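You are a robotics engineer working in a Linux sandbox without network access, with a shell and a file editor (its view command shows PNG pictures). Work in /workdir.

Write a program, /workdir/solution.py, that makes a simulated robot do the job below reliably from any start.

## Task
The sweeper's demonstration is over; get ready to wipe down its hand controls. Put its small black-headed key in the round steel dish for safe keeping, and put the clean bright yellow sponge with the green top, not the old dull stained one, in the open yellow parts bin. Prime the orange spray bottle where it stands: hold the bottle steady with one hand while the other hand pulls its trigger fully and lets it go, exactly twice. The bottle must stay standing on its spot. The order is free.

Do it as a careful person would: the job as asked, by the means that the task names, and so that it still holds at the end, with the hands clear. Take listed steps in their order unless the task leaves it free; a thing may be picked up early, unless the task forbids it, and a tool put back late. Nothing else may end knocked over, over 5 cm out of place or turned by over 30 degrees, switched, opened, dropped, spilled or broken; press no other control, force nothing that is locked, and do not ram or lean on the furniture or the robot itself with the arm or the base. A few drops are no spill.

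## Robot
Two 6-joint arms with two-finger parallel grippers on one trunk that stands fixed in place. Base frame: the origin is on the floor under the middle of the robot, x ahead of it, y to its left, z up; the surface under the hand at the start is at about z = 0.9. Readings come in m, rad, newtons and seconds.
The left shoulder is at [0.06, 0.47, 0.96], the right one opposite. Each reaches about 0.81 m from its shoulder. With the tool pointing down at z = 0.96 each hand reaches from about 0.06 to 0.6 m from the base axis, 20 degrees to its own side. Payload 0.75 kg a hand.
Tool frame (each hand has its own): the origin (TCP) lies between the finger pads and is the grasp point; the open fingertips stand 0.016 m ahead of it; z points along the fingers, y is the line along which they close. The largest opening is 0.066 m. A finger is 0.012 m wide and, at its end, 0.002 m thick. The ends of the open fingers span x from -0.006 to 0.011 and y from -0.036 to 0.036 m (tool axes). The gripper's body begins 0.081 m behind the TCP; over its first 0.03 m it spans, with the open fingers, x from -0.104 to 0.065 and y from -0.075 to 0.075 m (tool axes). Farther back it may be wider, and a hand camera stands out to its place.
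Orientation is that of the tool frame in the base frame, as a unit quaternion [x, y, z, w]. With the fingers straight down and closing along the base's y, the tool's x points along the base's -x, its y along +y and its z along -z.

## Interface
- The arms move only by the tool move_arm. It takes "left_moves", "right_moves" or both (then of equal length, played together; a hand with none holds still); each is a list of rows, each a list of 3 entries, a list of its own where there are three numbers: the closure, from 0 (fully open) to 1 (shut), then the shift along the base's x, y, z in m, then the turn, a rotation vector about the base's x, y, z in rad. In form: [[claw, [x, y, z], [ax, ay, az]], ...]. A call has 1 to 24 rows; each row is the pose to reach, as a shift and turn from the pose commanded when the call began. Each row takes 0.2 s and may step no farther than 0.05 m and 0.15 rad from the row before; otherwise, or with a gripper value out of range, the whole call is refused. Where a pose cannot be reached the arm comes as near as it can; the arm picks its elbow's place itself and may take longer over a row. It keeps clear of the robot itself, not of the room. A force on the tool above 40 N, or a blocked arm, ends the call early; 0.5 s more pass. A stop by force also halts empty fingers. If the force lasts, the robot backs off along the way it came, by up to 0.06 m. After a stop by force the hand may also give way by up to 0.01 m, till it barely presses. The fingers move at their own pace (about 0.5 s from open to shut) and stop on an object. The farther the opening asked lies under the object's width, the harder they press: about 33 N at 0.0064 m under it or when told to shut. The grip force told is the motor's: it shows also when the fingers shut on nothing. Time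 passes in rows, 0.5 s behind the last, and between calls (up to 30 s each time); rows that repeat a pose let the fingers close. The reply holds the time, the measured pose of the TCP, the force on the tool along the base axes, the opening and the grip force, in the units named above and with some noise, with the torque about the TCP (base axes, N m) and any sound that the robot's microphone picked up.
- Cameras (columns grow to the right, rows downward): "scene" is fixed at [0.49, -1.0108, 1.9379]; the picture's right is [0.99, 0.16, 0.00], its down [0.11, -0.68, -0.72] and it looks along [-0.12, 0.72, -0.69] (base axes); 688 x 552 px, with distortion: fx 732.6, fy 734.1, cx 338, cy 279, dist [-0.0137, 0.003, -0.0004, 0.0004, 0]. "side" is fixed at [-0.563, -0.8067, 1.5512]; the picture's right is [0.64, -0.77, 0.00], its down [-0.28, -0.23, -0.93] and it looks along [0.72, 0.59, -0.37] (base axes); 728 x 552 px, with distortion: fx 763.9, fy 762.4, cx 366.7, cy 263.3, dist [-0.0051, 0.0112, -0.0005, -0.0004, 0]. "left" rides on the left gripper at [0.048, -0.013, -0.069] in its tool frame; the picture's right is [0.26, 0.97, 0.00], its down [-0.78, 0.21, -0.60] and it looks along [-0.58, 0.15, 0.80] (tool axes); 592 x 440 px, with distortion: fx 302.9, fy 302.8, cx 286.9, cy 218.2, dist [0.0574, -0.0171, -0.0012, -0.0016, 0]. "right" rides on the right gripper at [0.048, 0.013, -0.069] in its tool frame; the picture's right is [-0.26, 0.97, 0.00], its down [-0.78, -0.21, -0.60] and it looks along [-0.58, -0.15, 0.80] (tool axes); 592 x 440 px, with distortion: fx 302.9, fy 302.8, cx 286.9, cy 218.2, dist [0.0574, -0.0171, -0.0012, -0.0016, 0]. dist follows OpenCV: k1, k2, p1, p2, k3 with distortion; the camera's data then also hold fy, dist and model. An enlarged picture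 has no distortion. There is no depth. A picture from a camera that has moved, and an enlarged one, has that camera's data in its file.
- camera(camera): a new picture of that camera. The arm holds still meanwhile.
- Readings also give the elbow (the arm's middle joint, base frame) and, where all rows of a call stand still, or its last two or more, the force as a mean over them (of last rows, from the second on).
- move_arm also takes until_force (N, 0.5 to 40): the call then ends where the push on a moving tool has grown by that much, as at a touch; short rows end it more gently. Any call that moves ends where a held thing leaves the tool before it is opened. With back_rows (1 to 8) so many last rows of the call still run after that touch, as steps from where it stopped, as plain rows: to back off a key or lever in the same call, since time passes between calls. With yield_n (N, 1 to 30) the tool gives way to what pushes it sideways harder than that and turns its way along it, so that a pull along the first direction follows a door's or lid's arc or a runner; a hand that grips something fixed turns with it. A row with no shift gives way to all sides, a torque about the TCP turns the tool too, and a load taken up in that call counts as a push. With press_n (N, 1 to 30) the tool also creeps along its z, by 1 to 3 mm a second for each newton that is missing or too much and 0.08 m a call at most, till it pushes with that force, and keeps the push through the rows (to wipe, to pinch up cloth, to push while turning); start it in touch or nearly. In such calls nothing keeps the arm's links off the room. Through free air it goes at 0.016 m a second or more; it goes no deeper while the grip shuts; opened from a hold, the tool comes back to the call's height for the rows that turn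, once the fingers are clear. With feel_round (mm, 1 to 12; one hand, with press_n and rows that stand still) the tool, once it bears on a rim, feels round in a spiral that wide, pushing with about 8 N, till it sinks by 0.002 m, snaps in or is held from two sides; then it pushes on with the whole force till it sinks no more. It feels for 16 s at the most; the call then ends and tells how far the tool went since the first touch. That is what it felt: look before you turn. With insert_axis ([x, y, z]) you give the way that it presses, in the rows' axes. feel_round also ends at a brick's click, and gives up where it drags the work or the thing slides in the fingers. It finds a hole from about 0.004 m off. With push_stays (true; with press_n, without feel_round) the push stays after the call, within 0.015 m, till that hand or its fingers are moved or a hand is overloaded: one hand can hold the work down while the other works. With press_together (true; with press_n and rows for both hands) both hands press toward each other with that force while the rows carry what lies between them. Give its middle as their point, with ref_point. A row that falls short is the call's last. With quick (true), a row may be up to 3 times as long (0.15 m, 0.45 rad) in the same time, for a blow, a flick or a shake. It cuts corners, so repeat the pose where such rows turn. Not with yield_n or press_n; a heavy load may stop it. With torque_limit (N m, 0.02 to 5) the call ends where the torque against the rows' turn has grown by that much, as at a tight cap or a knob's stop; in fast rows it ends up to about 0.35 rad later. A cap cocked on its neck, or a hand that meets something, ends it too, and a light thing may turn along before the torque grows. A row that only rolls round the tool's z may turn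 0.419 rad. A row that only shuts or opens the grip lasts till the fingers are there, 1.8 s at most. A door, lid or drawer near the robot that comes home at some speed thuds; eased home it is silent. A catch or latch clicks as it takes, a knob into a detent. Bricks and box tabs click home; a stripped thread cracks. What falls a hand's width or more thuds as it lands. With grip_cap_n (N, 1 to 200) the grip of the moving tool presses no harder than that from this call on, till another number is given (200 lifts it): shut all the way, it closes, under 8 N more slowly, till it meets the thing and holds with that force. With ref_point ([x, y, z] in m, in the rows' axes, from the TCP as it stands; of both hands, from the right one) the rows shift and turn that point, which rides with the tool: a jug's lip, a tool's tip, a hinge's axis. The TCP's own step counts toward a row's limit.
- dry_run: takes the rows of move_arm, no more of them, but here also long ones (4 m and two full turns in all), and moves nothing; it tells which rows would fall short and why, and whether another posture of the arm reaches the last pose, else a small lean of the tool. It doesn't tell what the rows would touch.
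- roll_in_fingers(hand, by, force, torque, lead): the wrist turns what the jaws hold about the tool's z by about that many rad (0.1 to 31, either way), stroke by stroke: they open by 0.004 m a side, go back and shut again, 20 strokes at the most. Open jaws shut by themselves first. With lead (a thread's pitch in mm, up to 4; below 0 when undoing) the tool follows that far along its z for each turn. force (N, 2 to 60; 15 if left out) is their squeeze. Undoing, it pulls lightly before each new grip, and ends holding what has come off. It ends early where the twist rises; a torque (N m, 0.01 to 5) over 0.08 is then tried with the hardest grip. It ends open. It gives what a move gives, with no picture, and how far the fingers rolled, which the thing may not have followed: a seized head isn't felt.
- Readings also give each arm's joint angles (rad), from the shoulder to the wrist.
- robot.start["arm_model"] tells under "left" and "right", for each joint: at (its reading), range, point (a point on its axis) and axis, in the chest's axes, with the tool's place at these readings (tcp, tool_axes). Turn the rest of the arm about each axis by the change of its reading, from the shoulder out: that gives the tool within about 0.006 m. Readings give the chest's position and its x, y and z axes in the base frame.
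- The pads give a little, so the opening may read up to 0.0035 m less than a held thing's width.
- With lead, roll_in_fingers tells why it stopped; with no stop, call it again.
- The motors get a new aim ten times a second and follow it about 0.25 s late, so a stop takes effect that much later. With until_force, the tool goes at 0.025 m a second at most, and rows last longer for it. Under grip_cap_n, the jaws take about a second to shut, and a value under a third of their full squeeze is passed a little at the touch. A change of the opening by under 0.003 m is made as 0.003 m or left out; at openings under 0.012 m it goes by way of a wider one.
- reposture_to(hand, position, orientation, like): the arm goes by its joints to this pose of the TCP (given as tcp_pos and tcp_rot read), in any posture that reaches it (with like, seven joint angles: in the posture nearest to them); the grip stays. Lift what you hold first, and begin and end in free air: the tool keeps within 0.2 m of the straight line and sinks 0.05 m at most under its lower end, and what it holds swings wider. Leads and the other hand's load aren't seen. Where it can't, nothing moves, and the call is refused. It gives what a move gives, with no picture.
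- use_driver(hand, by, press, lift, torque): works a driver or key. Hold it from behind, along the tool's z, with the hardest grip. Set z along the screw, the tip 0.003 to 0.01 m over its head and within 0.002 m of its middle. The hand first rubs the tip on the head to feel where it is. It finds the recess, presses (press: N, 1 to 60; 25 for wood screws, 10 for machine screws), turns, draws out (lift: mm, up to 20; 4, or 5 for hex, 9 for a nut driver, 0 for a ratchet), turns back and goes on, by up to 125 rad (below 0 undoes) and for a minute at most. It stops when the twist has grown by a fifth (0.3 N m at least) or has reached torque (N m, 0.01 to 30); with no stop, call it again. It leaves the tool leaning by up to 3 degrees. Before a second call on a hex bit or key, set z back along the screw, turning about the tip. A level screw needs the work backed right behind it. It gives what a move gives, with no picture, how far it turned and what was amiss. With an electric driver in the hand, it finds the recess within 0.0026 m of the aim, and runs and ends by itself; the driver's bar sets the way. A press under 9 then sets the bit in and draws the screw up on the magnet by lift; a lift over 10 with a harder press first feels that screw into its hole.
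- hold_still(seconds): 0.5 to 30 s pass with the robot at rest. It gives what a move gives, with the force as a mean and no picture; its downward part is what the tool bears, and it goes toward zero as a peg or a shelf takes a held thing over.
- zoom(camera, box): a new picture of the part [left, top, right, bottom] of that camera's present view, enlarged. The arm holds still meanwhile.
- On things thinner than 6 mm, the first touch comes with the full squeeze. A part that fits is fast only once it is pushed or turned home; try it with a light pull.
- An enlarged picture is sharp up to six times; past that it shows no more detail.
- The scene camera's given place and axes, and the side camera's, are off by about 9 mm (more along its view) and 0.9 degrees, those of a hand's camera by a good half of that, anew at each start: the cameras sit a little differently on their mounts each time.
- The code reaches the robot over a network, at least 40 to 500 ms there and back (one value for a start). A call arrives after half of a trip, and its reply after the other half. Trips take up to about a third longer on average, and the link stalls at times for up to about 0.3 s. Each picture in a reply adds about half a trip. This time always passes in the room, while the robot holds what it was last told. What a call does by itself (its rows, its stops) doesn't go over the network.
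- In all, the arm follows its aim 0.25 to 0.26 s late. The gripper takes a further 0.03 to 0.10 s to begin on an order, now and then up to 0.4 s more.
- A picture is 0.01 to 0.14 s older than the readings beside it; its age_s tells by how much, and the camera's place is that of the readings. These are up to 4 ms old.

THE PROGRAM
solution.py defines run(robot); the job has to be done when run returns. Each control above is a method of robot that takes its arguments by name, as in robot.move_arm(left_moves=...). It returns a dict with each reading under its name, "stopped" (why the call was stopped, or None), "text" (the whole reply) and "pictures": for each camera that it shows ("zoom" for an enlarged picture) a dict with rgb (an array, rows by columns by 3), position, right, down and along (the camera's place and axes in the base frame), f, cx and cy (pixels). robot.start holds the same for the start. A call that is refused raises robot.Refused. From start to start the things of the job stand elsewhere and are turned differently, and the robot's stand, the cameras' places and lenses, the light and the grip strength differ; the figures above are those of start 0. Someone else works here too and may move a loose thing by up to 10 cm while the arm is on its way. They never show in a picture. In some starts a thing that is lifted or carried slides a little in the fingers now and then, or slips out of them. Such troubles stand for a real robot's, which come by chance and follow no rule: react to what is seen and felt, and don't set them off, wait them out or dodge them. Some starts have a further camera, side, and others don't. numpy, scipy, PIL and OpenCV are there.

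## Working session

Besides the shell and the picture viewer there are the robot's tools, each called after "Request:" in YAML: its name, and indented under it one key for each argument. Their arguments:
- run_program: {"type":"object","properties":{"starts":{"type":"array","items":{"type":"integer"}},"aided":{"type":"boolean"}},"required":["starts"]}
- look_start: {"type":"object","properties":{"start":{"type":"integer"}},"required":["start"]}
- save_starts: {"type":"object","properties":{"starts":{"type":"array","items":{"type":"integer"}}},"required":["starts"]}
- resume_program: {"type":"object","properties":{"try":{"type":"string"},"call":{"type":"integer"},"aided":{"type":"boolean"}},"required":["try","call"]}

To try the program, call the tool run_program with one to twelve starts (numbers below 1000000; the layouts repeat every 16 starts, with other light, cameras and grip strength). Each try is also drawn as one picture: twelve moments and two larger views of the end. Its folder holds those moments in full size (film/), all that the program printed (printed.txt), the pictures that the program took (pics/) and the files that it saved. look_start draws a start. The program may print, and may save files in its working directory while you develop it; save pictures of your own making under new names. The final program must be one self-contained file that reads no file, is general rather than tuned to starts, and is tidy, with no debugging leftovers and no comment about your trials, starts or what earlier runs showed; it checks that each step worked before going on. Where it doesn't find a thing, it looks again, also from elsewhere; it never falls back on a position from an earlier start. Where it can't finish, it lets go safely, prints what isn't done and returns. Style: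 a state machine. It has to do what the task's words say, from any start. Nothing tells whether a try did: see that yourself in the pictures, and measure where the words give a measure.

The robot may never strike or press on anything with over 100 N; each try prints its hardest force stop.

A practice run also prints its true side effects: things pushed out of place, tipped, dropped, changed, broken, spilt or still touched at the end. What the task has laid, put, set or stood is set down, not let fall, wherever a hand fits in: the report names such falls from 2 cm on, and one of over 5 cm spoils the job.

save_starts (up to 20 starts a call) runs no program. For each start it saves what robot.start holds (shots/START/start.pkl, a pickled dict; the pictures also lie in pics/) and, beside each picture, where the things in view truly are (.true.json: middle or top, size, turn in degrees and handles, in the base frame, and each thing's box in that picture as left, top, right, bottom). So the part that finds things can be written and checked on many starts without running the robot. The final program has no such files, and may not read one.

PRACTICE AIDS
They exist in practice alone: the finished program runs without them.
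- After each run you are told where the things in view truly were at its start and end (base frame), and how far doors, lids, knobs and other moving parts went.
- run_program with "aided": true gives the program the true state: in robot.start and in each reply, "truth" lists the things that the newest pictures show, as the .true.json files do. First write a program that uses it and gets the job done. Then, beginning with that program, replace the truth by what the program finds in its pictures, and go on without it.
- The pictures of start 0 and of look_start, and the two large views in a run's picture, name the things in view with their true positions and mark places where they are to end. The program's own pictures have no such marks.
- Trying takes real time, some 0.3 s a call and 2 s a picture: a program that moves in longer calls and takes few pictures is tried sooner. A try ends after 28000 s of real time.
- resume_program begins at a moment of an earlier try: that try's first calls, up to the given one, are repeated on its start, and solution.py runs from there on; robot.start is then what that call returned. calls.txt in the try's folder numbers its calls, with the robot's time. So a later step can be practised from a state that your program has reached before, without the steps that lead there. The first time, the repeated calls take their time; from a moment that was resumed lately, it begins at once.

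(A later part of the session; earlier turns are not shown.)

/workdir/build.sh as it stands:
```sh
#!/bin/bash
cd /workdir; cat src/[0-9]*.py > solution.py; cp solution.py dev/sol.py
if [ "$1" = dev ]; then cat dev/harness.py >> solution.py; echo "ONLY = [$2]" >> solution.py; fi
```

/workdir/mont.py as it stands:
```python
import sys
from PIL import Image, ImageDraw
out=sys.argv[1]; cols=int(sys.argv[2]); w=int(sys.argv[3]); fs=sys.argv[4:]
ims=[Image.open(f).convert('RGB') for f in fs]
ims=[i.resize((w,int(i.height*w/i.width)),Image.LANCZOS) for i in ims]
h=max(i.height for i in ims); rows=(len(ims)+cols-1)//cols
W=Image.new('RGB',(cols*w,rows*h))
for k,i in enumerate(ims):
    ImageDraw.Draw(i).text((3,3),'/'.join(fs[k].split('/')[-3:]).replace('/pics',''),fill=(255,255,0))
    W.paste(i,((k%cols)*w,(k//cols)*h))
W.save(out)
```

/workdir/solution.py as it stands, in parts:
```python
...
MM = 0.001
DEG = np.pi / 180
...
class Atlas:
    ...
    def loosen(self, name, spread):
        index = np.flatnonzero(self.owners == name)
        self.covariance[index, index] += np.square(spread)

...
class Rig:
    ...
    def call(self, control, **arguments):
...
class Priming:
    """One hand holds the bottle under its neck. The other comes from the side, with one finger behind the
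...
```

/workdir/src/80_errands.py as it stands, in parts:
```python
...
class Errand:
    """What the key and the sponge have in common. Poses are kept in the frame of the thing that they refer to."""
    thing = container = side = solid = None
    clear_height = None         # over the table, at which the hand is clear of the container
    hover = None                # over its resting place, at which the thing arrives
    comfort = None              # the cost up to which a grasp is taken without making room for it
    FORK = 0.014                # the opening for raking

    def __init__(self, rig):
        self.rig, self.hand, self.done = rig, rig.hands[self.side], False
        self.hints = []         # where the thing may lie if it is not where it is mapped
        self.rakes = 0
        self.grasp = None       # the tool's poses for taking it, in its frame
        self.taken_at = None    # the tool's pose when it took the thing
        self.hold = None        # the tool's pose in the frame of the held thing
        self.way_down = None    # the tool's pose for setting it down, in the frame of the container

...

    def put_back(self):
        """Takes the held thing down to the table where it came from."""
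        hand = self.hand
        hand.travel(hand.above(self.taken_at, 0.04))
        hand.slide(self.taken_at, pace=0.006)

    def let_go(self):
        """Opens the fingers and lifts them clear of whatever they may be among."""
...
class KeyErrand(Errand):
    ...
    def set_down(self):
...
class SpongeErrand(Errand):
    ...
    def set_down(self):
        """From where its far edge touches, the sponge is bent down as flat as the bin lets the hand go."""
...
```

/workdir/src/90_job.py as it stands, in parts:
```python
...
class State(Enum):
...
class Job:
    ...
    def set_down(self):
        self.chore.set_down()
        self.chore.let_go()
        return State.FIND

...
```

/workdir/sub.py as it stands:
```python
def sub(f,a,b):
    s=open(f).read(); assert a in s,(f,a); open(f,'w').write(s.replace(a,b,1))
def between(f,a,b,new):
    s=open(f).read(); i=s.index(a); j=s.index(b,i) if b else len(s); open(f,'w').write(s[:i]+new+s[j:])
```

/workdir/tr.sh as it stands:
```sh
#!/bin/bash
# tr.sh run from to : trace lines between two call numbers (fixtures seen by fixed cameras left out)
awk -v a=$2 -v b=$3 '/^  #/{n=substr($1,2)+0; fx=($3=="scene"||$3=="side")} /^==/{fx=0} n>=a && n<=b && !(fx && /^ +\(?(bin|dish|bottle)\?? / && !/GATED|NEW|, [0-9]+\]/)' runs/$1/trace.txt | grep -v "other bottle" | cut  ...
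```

View /workdir/runs/032_start32/film.png

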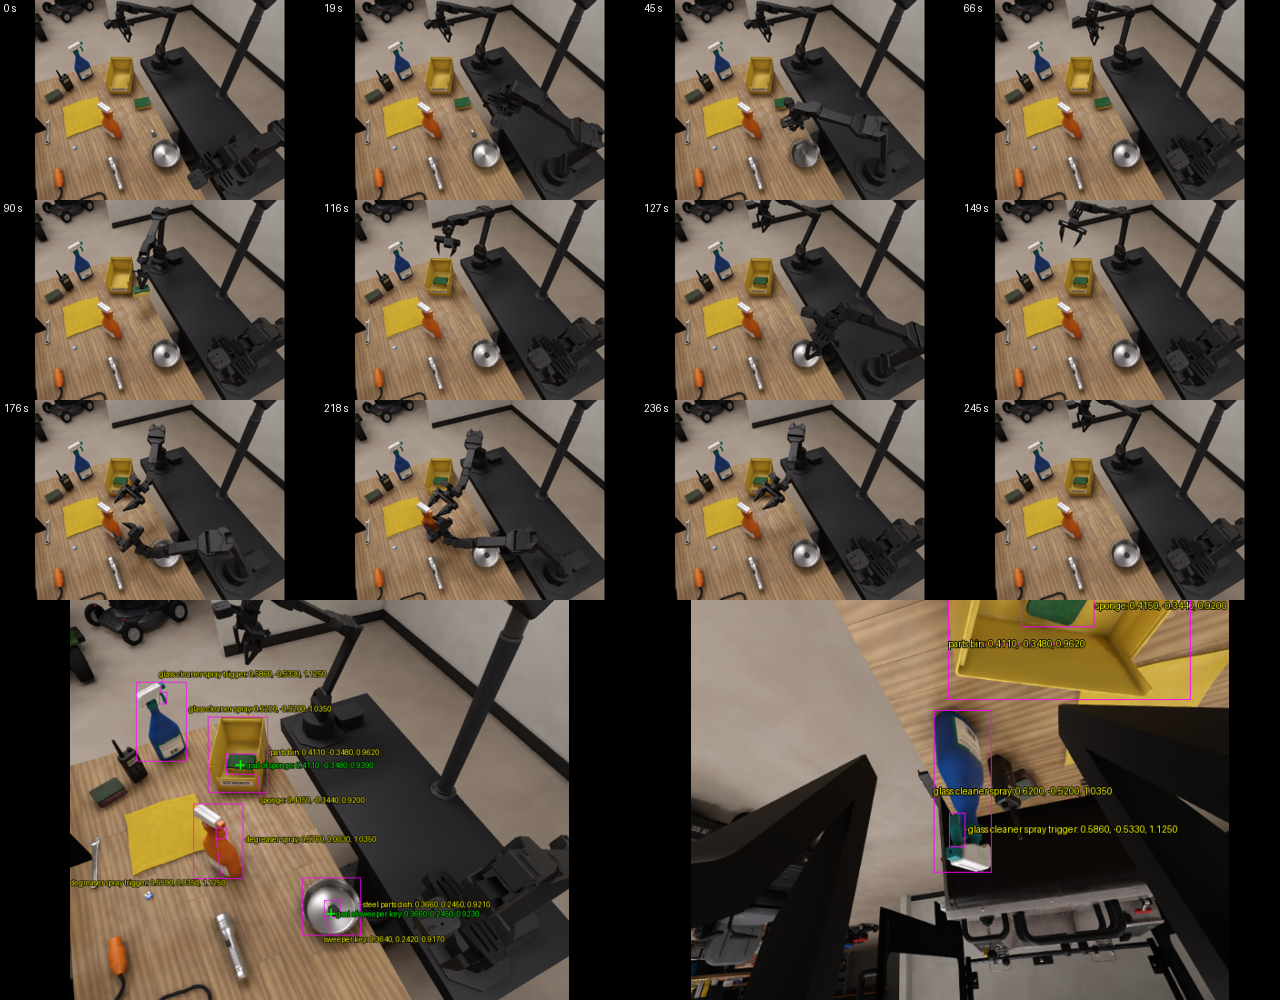

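```bash
cd /workdir && for s in 32 40; do echo $s; awk '/^  #/{n=$1" "$2" "$3} /^==/{print} /^ +bin /{print n, $0}' runs/032_start$s/trace.txt | grep -A14 "== CARRY Sponge" | cut -c1-130; done
```

```text
32
== CARRY SpongeErrand at call 73, 88 s
#75 camera scene      bin 0.89 0.87 481 [0.1 -0.8 -0.2|-0.1 -0.1 0.2] at 0.402 -0.363 65 chi [0]
#77 camera scene      bin 0.95 0.82 486 [0.0 -0.5 -0.4|-0.0 -0.1 0.2] at 0.402 -0.363 65 chi [0]
#80 camera scene      bin 0.97 0.83 499 [0.1 -0.7 -0.4|-0.0 -0.1 0.2] at 0.402 -0.363 65 chi [0]
== SET_DOWN SpongeErrand at call 80, 96 s
== FIND SpongeErrand at call 91, 113 s
#93 camera scene      bin 0.91 0.97 573 [7.5 11.7 -0.2|-0.1 -0.0 0.1] at 0.409 -0.351 65 chi [6]
#95 camera scene      bin 0.90 1.00 586 [7.3 11.2 -0.3|-0.1 -0.1 0.1] at 0.409 -0.351 65 chi [6]
#96 camera right      bin 0.84 0.90 920 [8.8 15.8 -3.6|0.2 0.5 179.5] at 0.411 -0.346 -116 chi [4]
== CHOOSE SpongeErrand at call 97, 120 s
#99 camera scene      bin 0.93 1.00 596 [6.8 10.3 -0.3|-0.1 -0.0 0.0] at 0.409 -0.352 65 chi [5]
== PLAN_PRIMING Priming at call 99, 123 s
#101 camera scene      bin 0.94 1.00 599 [6.6 10.2 -0.3|-0.1 -0.1 0.0] at 0.409 -0.352 65 chi [5]
#103 camera scene      bin 0.94 1.00 596 [6.4 9.9 -0.3|-0.1 -0.1 0.0] at 0.409 -0.352 65 chi [4]
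#104 camera left      bin 0.98 1.00 740 [6.1 10.9 -0.6|0.0 -0.0 -0.4] at 0.409 -0.350 64 chi [7]
40
== CARRY SpongeErrand at call 76, 74 s
#78 camera scene      bin 0.79 0.97 751 [-0.9 0.2 -0.9|-0.0 -0.0 -0.0] at 0.540 -0.395 53 chi [0]
#80 camera scene      bin 0.82 1.00 831 [-0.7 -0.2 -0.6|-0.0 0.1 180.0] at 0.540 -0.396 -127 chi [0]
#82 camera scene      bin 0.80 0.90 743 [-0.9 -0.1 -1.0|-0.1 0.1 179.9] at 0.540 -0.395 -127 chi [0]
#84 camera right      bin 0.48 0.15 215 [-4.8 -16.4 -3.2|-0.0 0.2 -177.3] at 0.536 -0.412 -124 chi [5]
#85 camera scene      bin 0.79 0.91 738 [-0.8 -0.0 -0.9|-0.1 0.0 179.9] at 0.539 -0.395 -127 chi [0]
== SET_DOWN SpongeErrand at call 85, 84 s
== FIND SpongeErrand at call 97, 101 s
#99 camera scene      bin 0.80 1.00 817 [-8.4 -10.1 -0.6|-0.0 0.1 179.7] at 0.531 -0.405 -127 chi [13]
#100 camera right      bin 0.72 0.93 830 [-8.2 4.1 2.1|0.6 0.5 179.8] at 0.531 -0.391 -127 chi [3]
== CHOOSE SpongeErrand at call 101, 103 s
#103 camera scene      bin 0.78 1.00 798 [-7.9 -9.5 -0.5|-0.0 0.1 179.8] at 0.531 -0.405 -127 chi [11]
== PLAN_PRIMING Priming at call 103, 106 s
#105 camera scene      bin 0.78 1.00 798 [-7.7 -9.1 -0.5|-0.0 0.1 179.8] at 0.531 -0.405 -127 chi [10]
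#107 camera scene      bin 0.80 1.00 818 [-7.4 -8.8 -0.5|-0.0 0.1 179.8] at 0.532 -0.405 -127 chi [10]
```

```bash
cd /workdir && for d in runs/03[02]_*; do ls $d/fit_000_side.jpg >/dev/null 2>&1 || echo "no side $d"; done; python - <<'EOF'
from sub import *
f='src/80_errands.py'
sub(f,"""    FORK = 0.014                # the opening for raking
""","""    FORK = 0.014                # the opening for raking
    SHIFT = (10 * MM, 10 * MM, 2 * DEG)     # how far setting the thing down may move the container
""")
sub(f,"""    def put_back(self):
        \"\"\"Takes the held""","""    def deliver(self):
        self.rig.atlas.loosen(self.container, self.SHIFT)
        self.set_down()
        self.let_go()

    def put_back(self):
        \"\"\"Takes the held""")
sub('src/90_job.py',"""        self.chore.set_down()
        self.chore.let_go()
        return State.FIND""","""        self.chore.deliver()
        return State.FIND""")
EOF
cat > dev/exp_noside.py <<'EOF'

_run = run
def run(robot):
    robot.start['pictures'].pop('side', None); _run(robot)
def _angle(self):
    c = self.rig.call('camera', camera='scene'); d = self.rig.call('camera', camera=self.puller.side)
    return [t.get('now') for t in c.get('truth', []) + d.get('truth', []) if t['name'] == 'degreaser spray trigger'][:1]
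_pull2, _release2 = Priming.pull, Priming.release
def pull2(self):
    _pull2(self); print('pulled', _angle(self), '%.1f' % (self.puller.width * 1000), 'holder %.1f %.0f' % (self.holder.width * 1000, self.holder.squeeze), end='; ')
def release2(self):
    _release2(self); print('released', _angle(self))
Priming.pull, Priming.release = pull2, release2
EOF
./build.sh dev; cat dev/exp_noside.py >> solution.py; python -c "import solution"
```

```text
(no output)
```

Request:
run_program:
  starts: [45,46,50,51,53,56,59,60]
  aided: true

```text
start 45: the program ran to its end; ended at 205 s after 190 calls; force stops 0; side effects: none; picture: runs/033_start45/film.png
truly, at the start (base frame, m): sweeper key middle [0.42, 0.149, 0.903], turned -180.0 degrees; steel parts dish middle [0.527, 0.328, 0.921], turned -158.0 degrees; sponge middle [0.441, -0.034, 0.916]; parts bin middle [0.404, -0.375, 0.962], turned 0.0 degrees; degreaser spray middle [0.587, -0.03, 1.035], turned -79.0 degrees; degreaser spray trigger middle [0.58, 0.006, 1.125], turned to -0.0 degrees (shut 0.0, open 20.0); glass cleaner spray trigger middle [0.636, -0.483, 1.125], turned to -0.0 degrees (shut 0.0, open 20.0); glass cleaner spray middle [0.67, -0.47, 1.035], turned 20.0 degrees; measuring jug middle [0.69, 0.57, 0.972], turned -80.0 degrees
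truly, at the end (base frame, m): sweeper key middle [0.525, 0.328, 0.917], turned -31.0 degrees; steel parts dish middle [0.527, 0.328, 0.921], turned -158.0 degrees; sponge middle [0.415, -0.388, 0.92]; parts bin middle [0.404, -0.375, 0.962], turned 0.0 degrees; degreaser spray middle [0.588, -0.03, 1.035], turned -79.0 degrees; degreaser spray trigger middle [0.581, 0.006, 1.125], turned to -0.0 degrees (shut 0.0, open 20.0); glass cleaner spray trigger middle [0.636, -0.483, 1.125], turned to -0.0 degrees (shut 0.0, open 20.0); glass cleaner spray middle [0.67, -0.47, 1.035], turned 20.0 degrees
truly, parts that move: degreaser spray trigger turns from 0 (shut) to 20 (open) degrees: -0 at the start, -0 to 20 on the way, -0 at the end; glass cleaner spray trigger turns from 0 (shut) to 20 (open) degrees: -0 at the start, -0 to -0 on the way, -0 at the end
pulled [20.0] 47.6 holder 47.6 18; released [-0.0]
pulled [20.0] 48.6 holder 47.6 18; released [-0.0]
The job is done.
max force 29 heard [(151, 'click'), (168, 'click')]

start 46: the program ran to its end; ended at 202 s after 173 calls; force stops 0; side effects: none; picture: runs/033_start46/film.png
truly, at the start (base frame, m): sweeper key middle [0.47, 0.149, 0.903], turned -180.0 degrees; steel parts dish middle [0.591, 0.278, 0.921], turned 134.0 degrees; sponge middle [0.6, -0.136, 0.916]; parts bin middle [0.527, -0.409, 0.962], turned 173.0 degrees; degreaser spray middle [0.558, 0.065, 1.035], turned -33.0 degrees; degreaser spray trigger middle [0.527, 0.085, 1.125], turned to -0.0 degrees (shut 0.0, open 20.0); glass cleaner spray trigger middle [0.686, -0.483, 1.125], turned to -0.0 degrees (shut 0.0, open 20.0)
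truly, at the end (base frame, m): sweeper key middle [0.593, 0.278, 0.917], turned -153.0 degrees; steel parts dish middle [0.591, 0.278, 0.921], turned 134.0 degrees; sponge middle [0.518, -0.458, 0.92]; parts bin middle [0.527, -0.409, 0.962], turned 173.0 degrees; degreaser spray middle [0.557, 0.067, 1.035], turned -41.0 degrees; degreaser spray trigger middle [0.53, 0.091, 1.125], turned to -0.0 degrees (shut 0.0, open 20.0); glass cleaner spray trigger middle [0.686, -0.483, 1.125], turned to -0.0 degrees (shut 0.0, open 20.0)
truly, parts that move: degreaser spray trigger turns from 0 (shut) to 20 (open) degrees: -0 at the start, -0 to 20 on the way, -0 at the end; glass cleaner spray trigger turns from 0 (shut) to 20 (open) degrees: -0 at the start, -0 to -0 on the way, -0 at the end
pulled [20.0] 45.1 holder 41.6 16; released [-0.0]
pulled [20.0] 45.8 holder 39.9 17; released [-0.0]
The job is done.
max force 32 heard [(129, 'click'), (149, 'click')]

start 50: the program ran to its end; ended at 288 s after 193 calls; force stops 0; side effects: none; picture: runs/033_start50/film.png
truly, at the start (base frame, m): sweeper key middle [0.37, 0.099, 0.903], turned -180.0 degrees; steel parts dish middle [0.434, 0.299, 0.921], turned 72.0 degrees; sponge middle [0.402, -0.116, 0.916]; parts bin middle [0.413, -0.347, 0.962], turned 70.0 degrees; degreaser spray middle [0.491, 0.054, 1.035], turned -77.0 degrees; degreaser spray trigger middle [0.483, 0.09, 1.125], turned to -0.0 degrees (shut 0.0, open 20.0); glass cleaner spray trigger middle [0.586, -0.533, 1.125], turned to -0.0 degrees (shut 0.0, open 20.0); glass cleaner spray middle [0.62, -0.52, 1.035], turned 20.0 degrees; measuring jug middle [0.64, 0.52, 0.972], turned -80.0 degrees
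truly, at the end (base frame, m): sweeper key middle [0.43, 0.302, 0.917], turned -149.0 degrees; steel parts dish middle [0.434, 0.299, 0.921], turned 72.0 degrees; sponge middle [0.458, -0.351, 0.92]; parts bin middle [0.413, -0.347, 0.962], turned 70.0 degrees; degreaser spray middle [0.493, 0.057, 1.035], turned -77.0 degrees; degreaser spray trigger middle [0.485, 0.093, 1.125], turned to -0.0 degrees (shut 0.0, open 20.0); glass cleaner spray trigger middle [0.586, -0.533, 1.125], turned to -0.0 degrees (shut 0.0, open 20.0); glass cleaner spray middle [0.62, -0.52, 1.035], turned 20.0 degrees; measuring jug middle [0.64, 0.52, 0.972], turned -80.0 degrees
truly, parts that move: degreaser spray trigger turns from 0 (shut) to 20 (open) degrees: -0 at the start, -0 to 20 on the way, -0 at the end; glass cleaner spray trigger turns from 0 (shut) to 20 (open) degrees: -0 at the start, -0 to -0 on the way, -0 at the end
pulled [20.0] 48.6 holder 43.7 19; released [-0.0]
pulled [20.0] 48.6 holder 43.4 18; released [-0.0]
The job is done.
max force 26 heard [(153, 'click'), (171, 'click')]

start 51: the program ran to its end; ended at 391 s after 353 calls; force stops 0; side effects: none; picture: runs/033_start51/film.png
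truly, at the start (base frame, m): sweeper key middle [0.47, 0.099, 0.903], turned -180.0 degrees; steel parts dish middle [0.512, 0.304, 0.921], turned 32.0 degrees; sponge middle [0.588, -0.168, 0.916]; parts bin middle [0.508, -0.399, 0.962], turned -160.0 degrees; degreaser spray middle [0.553, 0.029, 1.035], turned -155.0 degrees; degreaser spray trigger middle [0.586, 0.045, 1.125], turned to -0.0 degrees (shut 0.0, open 20.0); glass cleaner spray trigger middle [0.686, -0.533, 1.125], turned to -0.0 degrees (shut 0.0, open 20.0)
truly, at the end (base frame, m): sweeper key middle [0.505, 0.302, 0.917], turned 163.0 degrees; steel parts dish middle [0.512, 0.304, 0.921], turned 32.0 degrees; sponge middle [0.484, -0.43, 0.92]; parts bin middle [0.5, -0.46, 0.962], turned -160.0 degrees; degreaser spray middle [0.555, 0.03, 1.035], turned -154.0 degrees; degreaser spray trigger middle [0.588, 0.046, 1.125], turned to -0.0 degrees (shut 0.0, open 20.0); glass cleaner spray trigger middle [0.686, -0.533, 1.125], turned to -0.0 degrees (shut 0.0, open 20.0)
truly, parts that move: degreaser spray trigger turns from 0 (shut) to 20 (open) degrees: -0 at the start, -0 to 20 on the way, -0 at the end; glass cleaner spray trigger turns from 0 (shut) to 20 (open) degrees: -0 at the start, -0 to -0 on the way, -0 at the end
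FIND: the bin has been moved
CARRY: the bin was not found
CARRY: the bin was not found
CARRY: the bin was not found
CARRY: the bin was not found
CARRY: the bin was not found
pulled [20.0] 47.4 holder 45.1 17; released [-0.0]
pulled [20.0] 49.0 holder 45.1 17; released [-0.0]
The job is done.
max force 24 heard [(311, 'click'), (329, 'click')]

start 53: the program ran to its end; ended at 226 s after 179 calls; force stops 0; side effects: none; picture: runs/033_start53/film.png
truly, at the start (base frame, m): sweeper key middle [0.47, 0.149, 0.903], turned -180.0 degrees; steel parts dish middle [0.556, 0.337, 0.921], turned 154.0 degrees; sponge middle [0.474, -0.203, 0.916]; parts bin middle [0.556, -0.416, 0.962], turned -173.0 degrees; degreaser spray middle [0.547, 0.051, 1.035], turned 120.0 degrees; degreaser spray trigger middle [0.565, 0.019, 1.125], turned to -0.0 degrees (shut 0.0, open 20.0); glass cleaner spray trigger middle [0.686, -0.483, 1.125], turned to -0.0 degrees (shut 0.0, open 20.0)
truly, at the end (base frame, m): sweeper key middle [0.555, 0.337, 0.917], turned -28.0 degrees; steel parts dish middle [0.556, 0.337, 0.921], turned 155.0 degrees; sponge middle [0.577, -0.474, 0.92]; parts bin middle [0.556, -0.416, 0.962], turned -173.0 degrees; degreaser spray middle [0.549, 0.049, 1.035], turned 118.0 degrees; degreaser spray trigger middle [0.567, 0.017, 1.125], turned to -0.0 degrees (shut 0.0, open 20.0); glass cleaner spray trigger middle [0.686, -0.483, 1.125], turned to -0.0 degrees (shut 0.0, open 20.0)
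truly, parts that move: degreaser spray trigger turns from 0 (shut) to 20 (open) degrees: -0 at the start, -0 to 20 on the way, -0 at the end; glass cleaner spray trigger turns from 0 (shut) to 20 (open) degrees: -0 at the start, -0 to -0 on the way, -0 at the end
pulled [20.0] 48.4 holder 37.7 21; released [-0.0]
pulled [20.0] 48.2 holder 37.6 20; released [-0.0]
The job is done.
max force 30 heard [(137, 'click'), (157, 'click')]

start 56: the program ran to its end; ended at 198 s after 180 calls; force stops 0; side effects: none; picture: runs/033_start56/film.png
truly, at the start (base frame, m): sweeper key middle [0.52, 0.149, 0.903], turned -180.0 degrees; steel parts dish middle [0.562, 0.313, 0.921], turned -66.0 degrees; sponge middle [0.49, -0.164, 0.916]; parts bin middle [0.543, -0.396, 0.962], turned -37.0 degrees; degreaser spray middle [0.56, 0.01, 1.035], turned 72.0 degrees; degreaser spray trigger middle [0.549, -0.025, 1.125], turned to -0.0 degrees (shut 0.0, open 20.0)
truly, at the end (base frame, m): sweeper key middle [0.561, 0.314, 0.917], turned -166.0 degrees; steel parts dish middle [0.562, 0.313, 0.921], turned -65.0 degrees; sponge middle [0.525, -0.442, 0.92]; parts bin middle [0.543, -0.396, 0.962], turned -37.0 degrees; degreaser spray middle [0.562, 0.011, 1.035], turned 72.0 degrees; degreaser spray trigger middle [0.55, -0.024, 1.125], turned to -0.0 degrees (shut 0.0, open 20.0); glass cleaner spray trigger middle [0.736, -0.483, 1.125], turned to -0.0 degrees (shut 0.0, open 20.0)
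truly, parts that move: degreaser spray trigger turns from 0 (shut) to 20 (open) degrees: -0 at the start, -0 to 20 on the way, -0 at the end; glass cleaner spray trigger turns from 0 (shut) to 20 (open) degrees: -0 at the start, -0 to -0 on the way, -0 at the end
pulled [20.0] 47.0 holder 48.0 19; released [-0.0]
pulled [20.0] 49.0 holder 48.0 20; released [-0.0]
The job is done.
max force 26 heard [(138, 'click'), (156, 'click')]

start 59: the program ran to its end; ended at 256 s after 205 calls; force stops 0; side effects: none; picture: runs/033_start59/film.png
truly, at the start (base frame, m): sweeper key middle [0.52, 0.249, 0.903], turned -180.0 degrees; steel parts dish middle [0.557, 0.464, 0.921], turned -149.0 degrees; sponge middle [0.546, -0.036, 0.916]; parts bin middle [0.549, -0.237, 0.962], turned -12.0 degrees; degreaser spray middle [0.51, 0.157, 1.035], turned -54.0 degrees; degreaser spray trigger middle [0.488, 0.187, 1.125], turned to -0.0 degrees (shut 0.0, open 20.0); glass cleaner spray trigger middle [0.736, -0.383, 1.125], turned to -0.0 degrees (shut 0.0, open 20.0)
truly, at the end (base frame, m): sweeper key middle [0.552, 0.463, 0.917], turned 164.0 degrees; steel parts dish middle [0.557, 0.464, 0.921], turned -149.0 degrees; sponge middle [0.575, -0.218, 0.92]; parts bin middle [0.569, -0.293, 0.962], turned -11.0 degrees; degreaser spray middle [0.51, 0.156, 1.035], turned -56.0 degrees; degreaser spray trigger middle [0.49, 0.186, 1.125], turned to -0.0 degrees (shut 0.0, open 20.0)
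truly, parts that move: degreaser spray trigger turns from 0 (shut) to 20 (open) degrees: -0 at the start, -0 to 20 on the way, -0 at the end; glass cleaner spray trigger turns from 0 (shut) to 20 (open) degrees: -0 at the start, -0 to -0 on the way, -0 at the end
FIND: the bin has been moved
pulled [20.0] 47.5 holder 49.9 17; released [-0.0]
pulled [20.0] 48.0 holder 49.4 16; released [-0.0]
The job is done.
max force 28 heard [(160, 'click'), (181, 'click')]

start 60: the program ran to its end; ended at 263 s after 190 calls; force stops 0; side effects: none; picture: runs/033_start60/film.png
truly, at the start (base frame, m): sweeper key middle [0.47, 0.199, 0.903], turned -180.0 degrees; steel parts dish middle [0.585, 0.321, 0.921], turned -169.0 degrees; sponge middle [0.586, -0.124, 0.916]; parts bin middle [0.491, -0.364, 0.962], turned -158.0 degrees; degreaser spray middle [0.614, 0.007, 1.035], turned 66.0 degrees; degreaser spray trigger middle [0.599, -0.027, 1.125], turned to -0.0 degrees (shut 0.0, open 20.0); glass cleaner spray trigger middle [0.686, -0.433, 1.125], turned to -0.0 degrees (shut 0.0, open 20.0)
truly, at the end (base frame, m): sweeper key middle [0.585, 0.322, 0.917], turned -151.0 degrees; steel parts dish middle [0.585, 0.321, 0.921], turned -169.0 degrees; sponge middle [0.586, -0.124, 0.916]; parts bin middle [0.553, -0.352, 0.962], turned -158.0 degrees; degreaser spray middle [0.615, 0.007, 1.035], turned 66.0 degrees; degreaser spray trigger middle [0.6, -0.026, 1.125], turned to -0.0 degrees (shut 0.0, open 20.0); glass cleaner spray trigger middle [0.686, -0.433, 1.125], turned to -0.0 degrees (shut 0.0, open 20.0)
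truly, parts that move: degreaser spray trigger turns from 0 (shut) to 20 (open) degrees: -0 at the start, -0 to 20 on the way, -0 at the end; glass cleaner spray trigger turns from 0 (shut) to 20 (open) degrees: -0 at the start, -0 to -0 on the way, -0 at the end
FIND: the other bottle has been moved
FIND: the bin has been moved
FIND: the other bottle has been moved
FIND: the other bottle has been moved
FIND: the other bottle has been moved
FIND: the other bottle has been moved
FIND: the other bottle has been moved
FIND: the other bottle has been moved
pulled [20.0] 47.3 holder 48.7 18; released [-0.0]
pulled [20.0] 47.9 holder 48.7 19; released [-0.0]
Not done: the sponge is not in the bin
max force 28 heard [(150, 'click'), (168, 'click')]
```

```bash
cd /workdir && awk '/^  #/{n=$1" "$2" "$3} /^==/{print} /other bottle|^ +\(?bin/{print n, $0}' runs/033_start60/trace.txt | cut -c1-150 | sed -n '1,12p;30,95p'
```

```text
== SURVEY NoneType at call 0, 0 s
      bin NEW 0.84 1.00 607 [0.0 -0.0 -0.0|0.0 0.0 0.0] at 0.491 -0.356 112 chi [0]
      other bottle NEW 0.53 0.54 92 [0.0 -0.0 0.0|0.0 0.0 0.0] at 0.699 -0.444 50 chi [0]
== CALIBRATE NoneType at call 0, 0 s
#8 camera right      bin 0.86 0.72 830 [-3.4 -5.5 -7.1|0.2 2.1 -0.9] at 0.488 -0.363 111 chi [1]
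#8 camera right      (other bottle? 0.23 0.67 69 in sight 0.78)
#8 camera right      other bottle 0.67 0.64 192 [37.0 27.4 1.7|-0.2 -0.2 -35.8] at 0.741 -0.417 13 chi [43, 0]
== CHOOSE NoneType at call 8, 8 s
== FIND KeyErrand at call 8, 8 s
#10 camera scene      (other bottle? 0.36 0.52 60 in sight 0.61)
#10 camera scene      other bottle 0.54 0.53 91 [-39.2 -28.7 0.1|-0.1 -0.0 34.8] at 0.703 -0.444 49 chi [42, 0]
#10 camera scene      bin 0.84 1.00 604 [-0.5 0.2 -0.2|-0.0 0.0 0.0] at 0.497 -0.359 112 chi [0]
#36 camera scene      bin 0.86 1.00 606 [-0.1 -0.2 0.6|-0.0 0.0 0.0] at 0.494 -0.358 112 chi [0]
#38 camera scene      other bottle 0.51 0.55 91 [-0.0 0.0 0.0|-0.0 0.0 -0.2] at 0.701 -0.442 47 chi [0]
#38 camera scene      bin 0.87 1.00 619 [0.0 -0.1 0.5|-0.0 0.0 0.0] at 0.494 -0.358 112 chi [0]
#40 camera scene      other bottle 0.52 0.55 93 [0.0 0.0 0.0|-0.0 0.0 -0.3] at 0.701 -0.442 47 chi [0]
#40 camera scene      bin 0.88 1.00 623 [-0.1 -0.2 0.5|-0.0 0.0 0.1] at 0.494 -0.359 112 chi [0]
== SET_DOWN KeyErrand at call 40, 44 s
== FIND KeyErrand at call 45, 53 s
#47 camera scene      other bottle 0.51 0.55 91 [-0.1 -0.0 0.0|-0.0 0.0 -0.1] at 0.701 -0.442 47 chi [0]
#47 camera scene      bin 0.89 1.00 627 [-0.1 -0.2 0.5|-0.0 0.0 0.0] at 0.494 -0.359 112 chi [0]
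#49 camera scene      other bottle 0.51 0.55 91 [0.2 0.0 0.0|-0.0 0.0 -0.1] at 0.701 -0.442 47 chi [0]
#49 camera scene      bin 0.89 1.00 631 [-0.1 -0.2 0.4|-0.0 0.0 0.1] at 0.494 -0.359 112 chi [0]
== CHOOSE KeyErrand at call 51, 60 s
#53 camera scene      other bottle 0.52 0.55 93 [-0.0 -0.0 0.0|-0.0 0.0 -0.2] at 0.701 -0.442 47 chi [0]
#53 camera scene      bin 0.87 1.00 618 [-0.1 -0.3 0.5|-0.0 0.0 0.1] at 0.493 -0.360 112 chi [0]
== FIND SpongeErrand at call 53, 64 s
#55 camera scene      other bottle 0.51 0.55 91 [0.1 0.1 0.0|-0.0 0.0 -0.2] at 0.701 -0.442 47 chi [0]
#55 camera scene      bin 0.87 1.00 614 [-0.1 -0.2 0.5|-0.0 0.0 0.1] at 0.493 -0.360 112 chi [0]
#56 camera right      bin 0.66 0.94 765 [-4.2 -2.4 1.1|0.0 0.8 0.1] at 0.489 -0.362 112 chi [1]
#56 camera right      (other bottle? 0.12 0.24 13 in sight 0.11)
#59 camera scene      other bottle 0.52 0.55 93 [0.2 -0.0 0.0|-0.0 0.0 -0.0] at 0.703 -0.443 47 chi [0]
#59 camera scene      bin 0.89 1.00 631 [0.0 -0.1 0.5|-0.0 0.0 0.1] at 0.495 -0.360 112 chi [0]
#61 camera scene      other bottle 0.51 0.55 91 [0.0 0.1 -0.0|-0.0 0.0 -0.2] at 0.703 -0.443 47 chi [0]
#61 camera scene      (bin? 0.13 0.80 136 in sight 0.84)
#61 camera scene      bin 0.90 0.92 596 [62.6 12.1 0.4|-0.0 -0.0 -0.4] at 0.558 -0.348 112 chi [329, 0]
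== RECOVER SpongeErrand at call 61, 75 s
== CHOOSE SpongeErrand at call 62, 77 s
== FIND SpongeErrand at call 62, 77 s
#64 camera scene      other bottle 0.52 0.55 93 [-0.1 0.1 -0.0|-0.0 0.0 -0.3] at 0.703 -0.443 47 chi [0]
#64 camera scene      bin 0.90 0.97 641 [0.1 -0.3 0.6|-0.0 -0.1 -0.1] at 0.557 -0.348 112 chi [0]
#65 camera right      bin 0.88 1.00 915 [1.4 -0.0 -0.2|0.2 0.2 0.7] at 0.559 -0.348 112 chi [0]
#65 camera right      (other bottle? 0.29 0.62 69 in sight 0.81)
#65 camera right      other bottle 0.71 0.62 164 [28.1 25.0 -0.2|-0.1 0.0 -31.5] at 0.731 -0.418 16 chi [104, 0]
#68 camera scene      (other bottle? 0.44 0.52 72 in sight 0.66)
#68 camera scene      other bottle 0.51 0.54 87 [-28.6 -25.7 0.0|-0.0 0.0 32.5] at 0.703 -0.444 49 chi [51, 0]
#68 camera scene      bin 0.90 0.90 597 [0.0 -0.1 0.3|-0.0 -0.1 -0.2] at 0.558 -0.349 112 chi [0]
== RECOVER SpongeErrand at call 68, 86 s
== CHOOSE SpongeErrand at call 69, 88 s
== FIND SpongeErrand at call 69, 88 s
#71 camera scene      other bottle 0.53 0.55 94 [-0.0 0.2 0.0|-0.0 0.0 -0.6] at 0.703 -0.444 48 chi [0]
#71 camera scene      bin 0.91 0.98 649 [-0.1 -0.2 0.6|-0.0 -0.0 -0.1] at 0.558 -0.349 112 chi [0]
#72 camera right      bin 0.88 1.00 905 [0.1 0.0 0.3|0.2 0.2 0.2] at 0.558 -0.348 112 chi [0]
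#72 camera right      (other bottle? 0.29 0.64 71 in sight 0.81)
#72 camera right      other bottle 0.70 0.65 169 [30.6 24.7 -0.1|-0.1 0.0 -32.5] at 0.734 -0.419 15 chi [77, 0]
#75 camera scene      (other bottle? 0.42 0.52 70 in sight 0.63)
#75 camera scene      other bottle 0.54 0.54 92 [-30.5 -25.2 0.0|-0.0 -0.0 33.0] at 0.703 -0.444 49 chi [56, 0]
#75 camera scene      bin 0.90 0.90 593 [0.0 -0.1 0.3|-0.0 -0.0 -0.1] at 0.558 -0.349 112 chi [0]
== RECOVER SpongeErrand at call 75, 96 s
== CHOOSE SpongeErrand at call 76, 98 s
== FIND SpongeErrand at call 76, 98 s
#78 camera scene      other bottle 0.52 0.55 92 [-0.2 0.2 0.0|-0.0 0.0 -0.6] at 0.703 -0.444 48 chi [0]
#78 camera scene      bin 0.94 0.98 671 [-0.0 -0.2 0.6|-0.0 -0.0 -0.2] at 0.558 -0.349 112 chi [0]
#79 camera right      bin 0.88 1.00 900 [-0.5 0.2 0.4|0.1 0.1 0.1] at 0.557 -0.348 112 chi [0]
#79 camera right      (other bottle? 0.32 0.62 75 in sight 0.81)
#79 camera right      other bottle 0.74 0.62 171 [28.1 24.7 -0.0|-0.1 0.0 -31.8] at 0.731 -0.419 16 chi [75, 0]
#82 camera scene      (other bottle? 0.41 0.53 70 in sight 0.66)
#82 camera scene      other bottle 0.51 0.54 89 [-28.2 -25.3 0.0|-0.1 -0.0 32.2] at 0.703 -0.444 49 chi [55, 0]
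#82 camera scene      bin 0.90 0.92 606 [0.1 -0.0 0.3|-0.0 -0.1 -0.0] at 0.558 -0.349 112 chi [0]
== RECOVER SpongeErrand at call 82, 106 s
== CHOOSE SpongeErrand at call 83, 108 s
== FIND SpongeErrand at call 83, 108 s
#85 camera scene      other bottle 0.53 0.55 94 [-0.0 0.2 0.0|-0.0 0.0 -0.7] at 0.703 -0.444 48 chi [0]
#85 camera scene      bin 0.92 0.98 658 [0.0 -0.2 0.5|-0.0 -0.0 -0.1] at 0.558 -0.349 112 chi [0]
#86 camera right      bin 0.88 1.00 900 [-0.1 0.2 0.2|0.1 0.1 0.1] at 0.558 -0.348 112 chi [0]
#86 camera right      (other bottle? 0.26 0.65 65 in sight 0.82)
#86 camera right      other bottle 0.75 0.64 175 [29.3 24.4 -0.2|-0.1 0.0 -32.1] at 0.733 -0.419 16 chi [75, 0]
#89 camera scene      (other bottle? 0.40 0.52 66 in sight 0.64)
```

```bash
cd /workdir && awk '/^  #/{n=$1" "$2" "$3} /^==/{print} /^ +\(?bin/{print n, $0}' runs/033_start51/trace.txt | cut -c1-150 | sed -n '1,3p;22,80p'
```

```text
== SURVEY NoneType at call 0, 0 s
      bin NEW 0.88 0.71 660 [0.0 -0.0 -0.0|0.0 0.0 0.0] at 0.512 -0.362 111 chi [0]
== CALIBRATE NoneType at call 0, 0 s
#52 camera scene      bin 0.91 0.71 680 [-0.0 0.1 0.3|0.0 -0.0 -0.0] at 0.504 -0.385 111 chi [0]
== SET_DOWN KeyErrand at call 52, 48 s
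== FIND KeyErrand at call 57, 56 s
#59 camera scene      bin 0.91 0.71 675 [-0.0 0.1 0.2|0.0 -0.0 -0.0] at 0.504 -0.385 111 chi [0]
== CHOOSE KeyErrand at call 61, 57 s
#63 camera scene      bin 0.93 0.71 695 [0.0 0.0 0.3|0.0 -0.0 -0.0] at 0.504 -0.385 111 chi [0]
== FIND SpongeErrand at call 63, 62 s
#65 camera scene      bin 0.91 0.71 680 [-0.1 0.1 0.3|0.0 -0.0 -0.0] at 0.504 -0.385 111 chi [0]
#66 camera right      bin 0.75 0.87 825 [0.8 -0.9 1.0|0.2 0.9 -0.2] at 0.504 -0.386 111 chi [1]
#69 camera scene      bin 0.51 0.64 330 [-23.9 -19.2 0.3|0.0 -0.1 -178.9] at 0.482 -0.406 -68 chi [78] GATED
#69 camera scene      bin 0.86 0.58 540 [-7.6 -60.3 0.6|0.1 -0.2 0.2] at 0.498 -0.447 111 chi [263, 0]
== RECOVER SpongeErrand at call 69, 68 s
== CHOOSE SpongeErrand at call 70, 70 s
== FIND SpongeErrand at call 70, 70 s
#72 camera scene      bin 0.86 0.58 540 [-0.1 0.6 0.4|0.1 -0.1 -0.1] at 0.498 -0.447 111 chi [0]
#73 camera right      bin 0.82 0.93 945 [3.2 -1.3 -3.2|-0.1 0.8 -0.1] at 0.501 -0.449 111 chi [1]
#76 camera scene      bin 0.86 0.58 540 [-0.6 1.1 0.6|0.1 -0.2 -0.1] at 0.499 -0.447 111 chi [0]
== PICK SpongeErrand at call 77, 78 s
#79 camera scene      bin 0.88 0.58 550 [-0.3 0.4 0.7|0.1 -0.2 0.0] at 0.501 -0.449 111 chi [0]
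#81 camera scene      bin 0.86 0.58 535 [-0.1 0.6 0.7|0.1 -0.2 0.1] at 0.501 -0.449 111 chi [0]
== CARRY SpongeErrand at call 91, 98 s
#93 camera scene      bin 0.84 0.58 525 [-0.1 0.7 0.7|0.1 -0.2 0.1] at 0.500 -0.449 111 chi [0]
#95 camera scene      bin 0.85 0.39 360 [1.5 -3.1 0.0|0.0 -0.1 0.2] at 0.502 -0.452 112 chi [0]
#97 camera right      (bin? None in sight 0.12)
#98 camera scene      bin 0.85 0.38 355 [1.5 -3.0 0.1|0.0 -0.1 0.2] at 0.502 -0.453 112 chi [0]
#100 camera scene      bin 0.84 0.58 530 [-0.5 1.4 0.4|0.1 -0.1 0.2] at 0.500 -0.448 112 chi [0]
#102 camera scene      bin 0.86 0.58 535 [-0.3 1.2 0.4|0.1 -0.1 0.2] at 0.500 -0.449 112 chi [0]
#104 camera scene      bin 0.85 0.58 535 [-0.3 1.2 0.4|0.1 -0.1 0.1] at 0.500 -0.448 112 chi [0]
#105 camera right      (bin? None in sight 0.11)
#107 camera scene      bin 0.85 0.58 530 [-0.5 1.0 0.4|0.1 -0.2 -0.0] at 0.500 -0.449 111 chi [0]
#108 camera right      (bin? None in sight 0.31)
#110 camera scene      bin 0.86 0.58 540 [-0.4 1.0 0.4|0.1 -0.1 -0.0] at 0.500 -0.449 111 chi [0]
#113 camera scene      bin 0.88 0.58 555 [-0.4 1.1 0.5|0.1 -0.2 -0.0] at 0.500 -0.448 111 chi [0]
#116 camera scene      bin 0.87 0.58 545 [0.1 0.8 0.5|0.1 -0.2 0.2] at 0.500 -0.449 112 chi [0]
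#119 camera scene      bin 0.91 0.43 415 [0.5 -1.2 0.3|0.0 -0.1 179.7] at 0.501 -0.451 -69 chi [0]
#120 camera right      bin 0.85 0.17 180 [-2.6 -0.2 -5.7|0.3 0.0 179.6] at 0.498 -0.450 -69 chi [0]
#122 camera scene      bin 0.86 0.59 540 [-0.2 0.8 0.4|0.1 -0.1 0.0] at 0.500 -0.449 111 chi [0]
#123 camera right      (bin? None in sight 0.19)
== RECOVER SpongeErrand at call 123, 132 s
== CARRY SpongeErrand at call 123, 132 s
#124 camera scene      bin 0.86 0.58 535 [-0.1 0.8 0.4|0.1 -0.1 0.1] at 0.500 -0.449 111 chi [0]
#126 camera scene      bin 0.82 0.41 360 [0.5 0.0 0.1|0.0 -0.1 0.1] at 0.501 -0.449 112 chi [0]
#128 camera right      (bin? 0.71 0.07 110 in sight 0.17)
#129 camera scene      bin 0.85 0.40 365 [0.6 -0.4 0.0|0.0 -0.0 0.1] at 0.501 -0.450 111 chi [0]
#131 camera scene      bin 0.82 0.53 470 [-0.1 0.6 0.4|0.1 -0.1 0.1] at 0.500 -0.449 111 chi [0]
#132 camera right      (bin? None in sight 0.23)
#133 camera scene      bin 0.84 0.54 485 [-0.3 0.8 0.3|0.0 -0.1 0.1] at 0.500 -0.449 111 chi [0]
#135 camera scene      bin 0.84 0.53 480 [-0.1 0.7 0.4|0.1 -0.1 0.1] at 0.500 -0.449 112 chi [0]
#136 camera right      (bin? None in sight 0.31)
#138 camera scene      bin 0.85 0.59 535 [-0.2 0.8 0.4|0.1 -0.1 0.1] at 0.500 -0.448 112 chi [0]
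#140 camera scene      bin 0.86 0.58 540 [-0.2 0.6 0.4|0.1 -0.2 -0.1] at 0.500 -0.449 111 chi [0]
#141 camera right      (bin? None in sight 0.42)
#143 camera scene      bin 0.86 0.59 540 [-0.3 0.7 0.4|0.1 -0.1 -0.1] at 0.500 -0.449 111 chi [0]
#146 camera scene      bin 0.89 0.58 560 [-0.2 0.9 0.4|0.1 -0.1 -0.1] at 0.500 -0.448 111 chi [0]
#149 camera scene      bin 0.86 0.58 535 [0.2 0.7 0.5|0.1 -0.2 0.1] at 0.500 -0.448 112 chi [0]
#152 camera scene      bin 0.86 0.58 535 [-0.0 0.5 0.4|0.1 -0.2 -0.0] at 0.500 -0.449 111 chi [0]
== RECOVER SpongeErrand at call 153, 162 s
== CARRY SpongeErrand at call 153, 162 s
#154 camera scene      bin 0.84 0.59 530 [-0.2 0.6 0.4|0.1 -0.1 -0.1] at 0.500 -0.449 111 chi [0]
```

```bash
cd /workdir && python mont.py /tmp/m.png 3 600 runs/033_start51/fit_095_scene.jpg runs/033_start51/fit_097_right.jpg runs/033_start51/fit_105_right.jpg runs/033_start51/fit_108_right.jpg runs/033_start60/fit_065_right.jpg runs/033_start60/fit_068_scene.jpg; grep -n "plan" runs/033_start51/trace.txt | sed -n 10,22p; ./tr.sh 033_start51 90 99
```

```text
155:     plan left cost 0.20 own 0.12 clear [50.] q [-0.39  0.17  1.18 -0.08  1.64 -1.63] 0.0s
174:     plan right cost 0.71 own 0.68 clear [50.] q [ 0.01 -0.06  1.15  0.03  1.88 -0.69] 0.0s
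186:     plan right cost 0.38 own 0.29 clear [49.] q [ 0.63  0.41  1.06 -0.31  1.25 -1.45] 0.0s
199:     plan right cost 0.39 own 0.36 clear [50.] q [-0.14 -0.1   1.18  0.03  1.89 -0.7 ] 0.0s
212:     plan right cost 0.38 own 0.29 clear [50.] q [ 0.62  0.43  1.03 -0.31  1.25 -1.45] 0.0s
222:     plan right cost 0.36 own 0.27 clear [24. 25. 30. 28. 23.] q [0.41 0.5  1.2  0.33 0.94 0.88] 0.1s
257:     plan right cost 2.63 own 1.14 clear [10. 11. 19.] q [-0.08  0.45  1.33  0.37  1.55 -0.66] 4.6s
272:     plan right cost 2.59 own 2.54 clear [50.] q [ 0.11 -0.19  1.35  0.3   1.36  0.62] 0.0s
283:     plan right cost 2.52 own 2.46 clear [50.] q [ 0.11 -0.19  1.35  0.3   1.36  0.62] 0.0s
291:     plan right cost 0.25 own 0.21 clear [50.] q [ 0.56 -0.08  1.16  0.13  1.55  0.82] 0.0s
300:     plan right cost 0.18 own 0.10 clear [50.] q [ 0.42 -0.07  1.23  0.62  1.36  0.81] 0.0s
307:     plan right cost 0.28 own 0.20 clear [50.] q [0.55 0.17 1.07 0.79 1.2  0.68] 0.0s
314:     plan right cost 0.38 own 0.28 clear [50.] q [ 0.61  0.16  1.09 -0.03  0.85  1.6 ] 0.0s
  #90 r 5 rows tcp [ 0.586 -0.182  0.966] w 15.7 g 11 F 13 q [0.4  0.55 1.19 0.39 0.93 0.96]  
  #91 camera right ([0.593, -0.162, 0.949], None, None)
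     held fit 0.65 0.39 350 [ -6.  -5.  -0. -10.  13.  -6.]
     held None centre in tool [-3.2  7.4 26.9]
== CARRY SpongeErrand at call 91, 98 s
  #92 r 5 rows tcp [ 0.58  -0.185  1.05 ] w 15.7 g 11 F 11 q [0.4  0.41 1.19 0.39 0.93 0.95]  
  #93 camera scene ([0.589, -0.163, 1.037], None, None)
     plan right cost 2.63 own 1.14 clear [10. 11. 19.] q [-0.08  0.45  1.33  0.37  1.55 -0.66] 4.6s
  #94 r 17 rows tcp [ 0.476 -0.432  1.106] w 14.7 g 12 F 5 q [-0.1   0.11  1.34  0.42  1.58 -0.58]  
  #95 camera scene ([0.473, -0.42, 1.081], None, None)
  #96 camera right ([0.473, -0.42, 1.081], None, None)
     held fit 0.70 0.42 380 [-4. -2.  1. -1. -0. -1.]
     held None centre in tool [-7.6  7.6 29.6]
  #97 camera right ([0.473, -0.42, 1.081], None, None)
     (bin? None in sight 0.12)
  #98 camera scene ([0.473, -0.42, 1.081], None, None)
     plan right cost 2.59 own 2.54 clear [50.] q [ 0.11 -0.19  1.35  0.3   1.36  0.62] 0.0s
  #99 r 11 rows tcp [ 0.438 -0.371  1.23 ] w 15.0 g 11 F 8 q [ 0.1  -0.19  1.35  0.32  1.39  0.71]  
```

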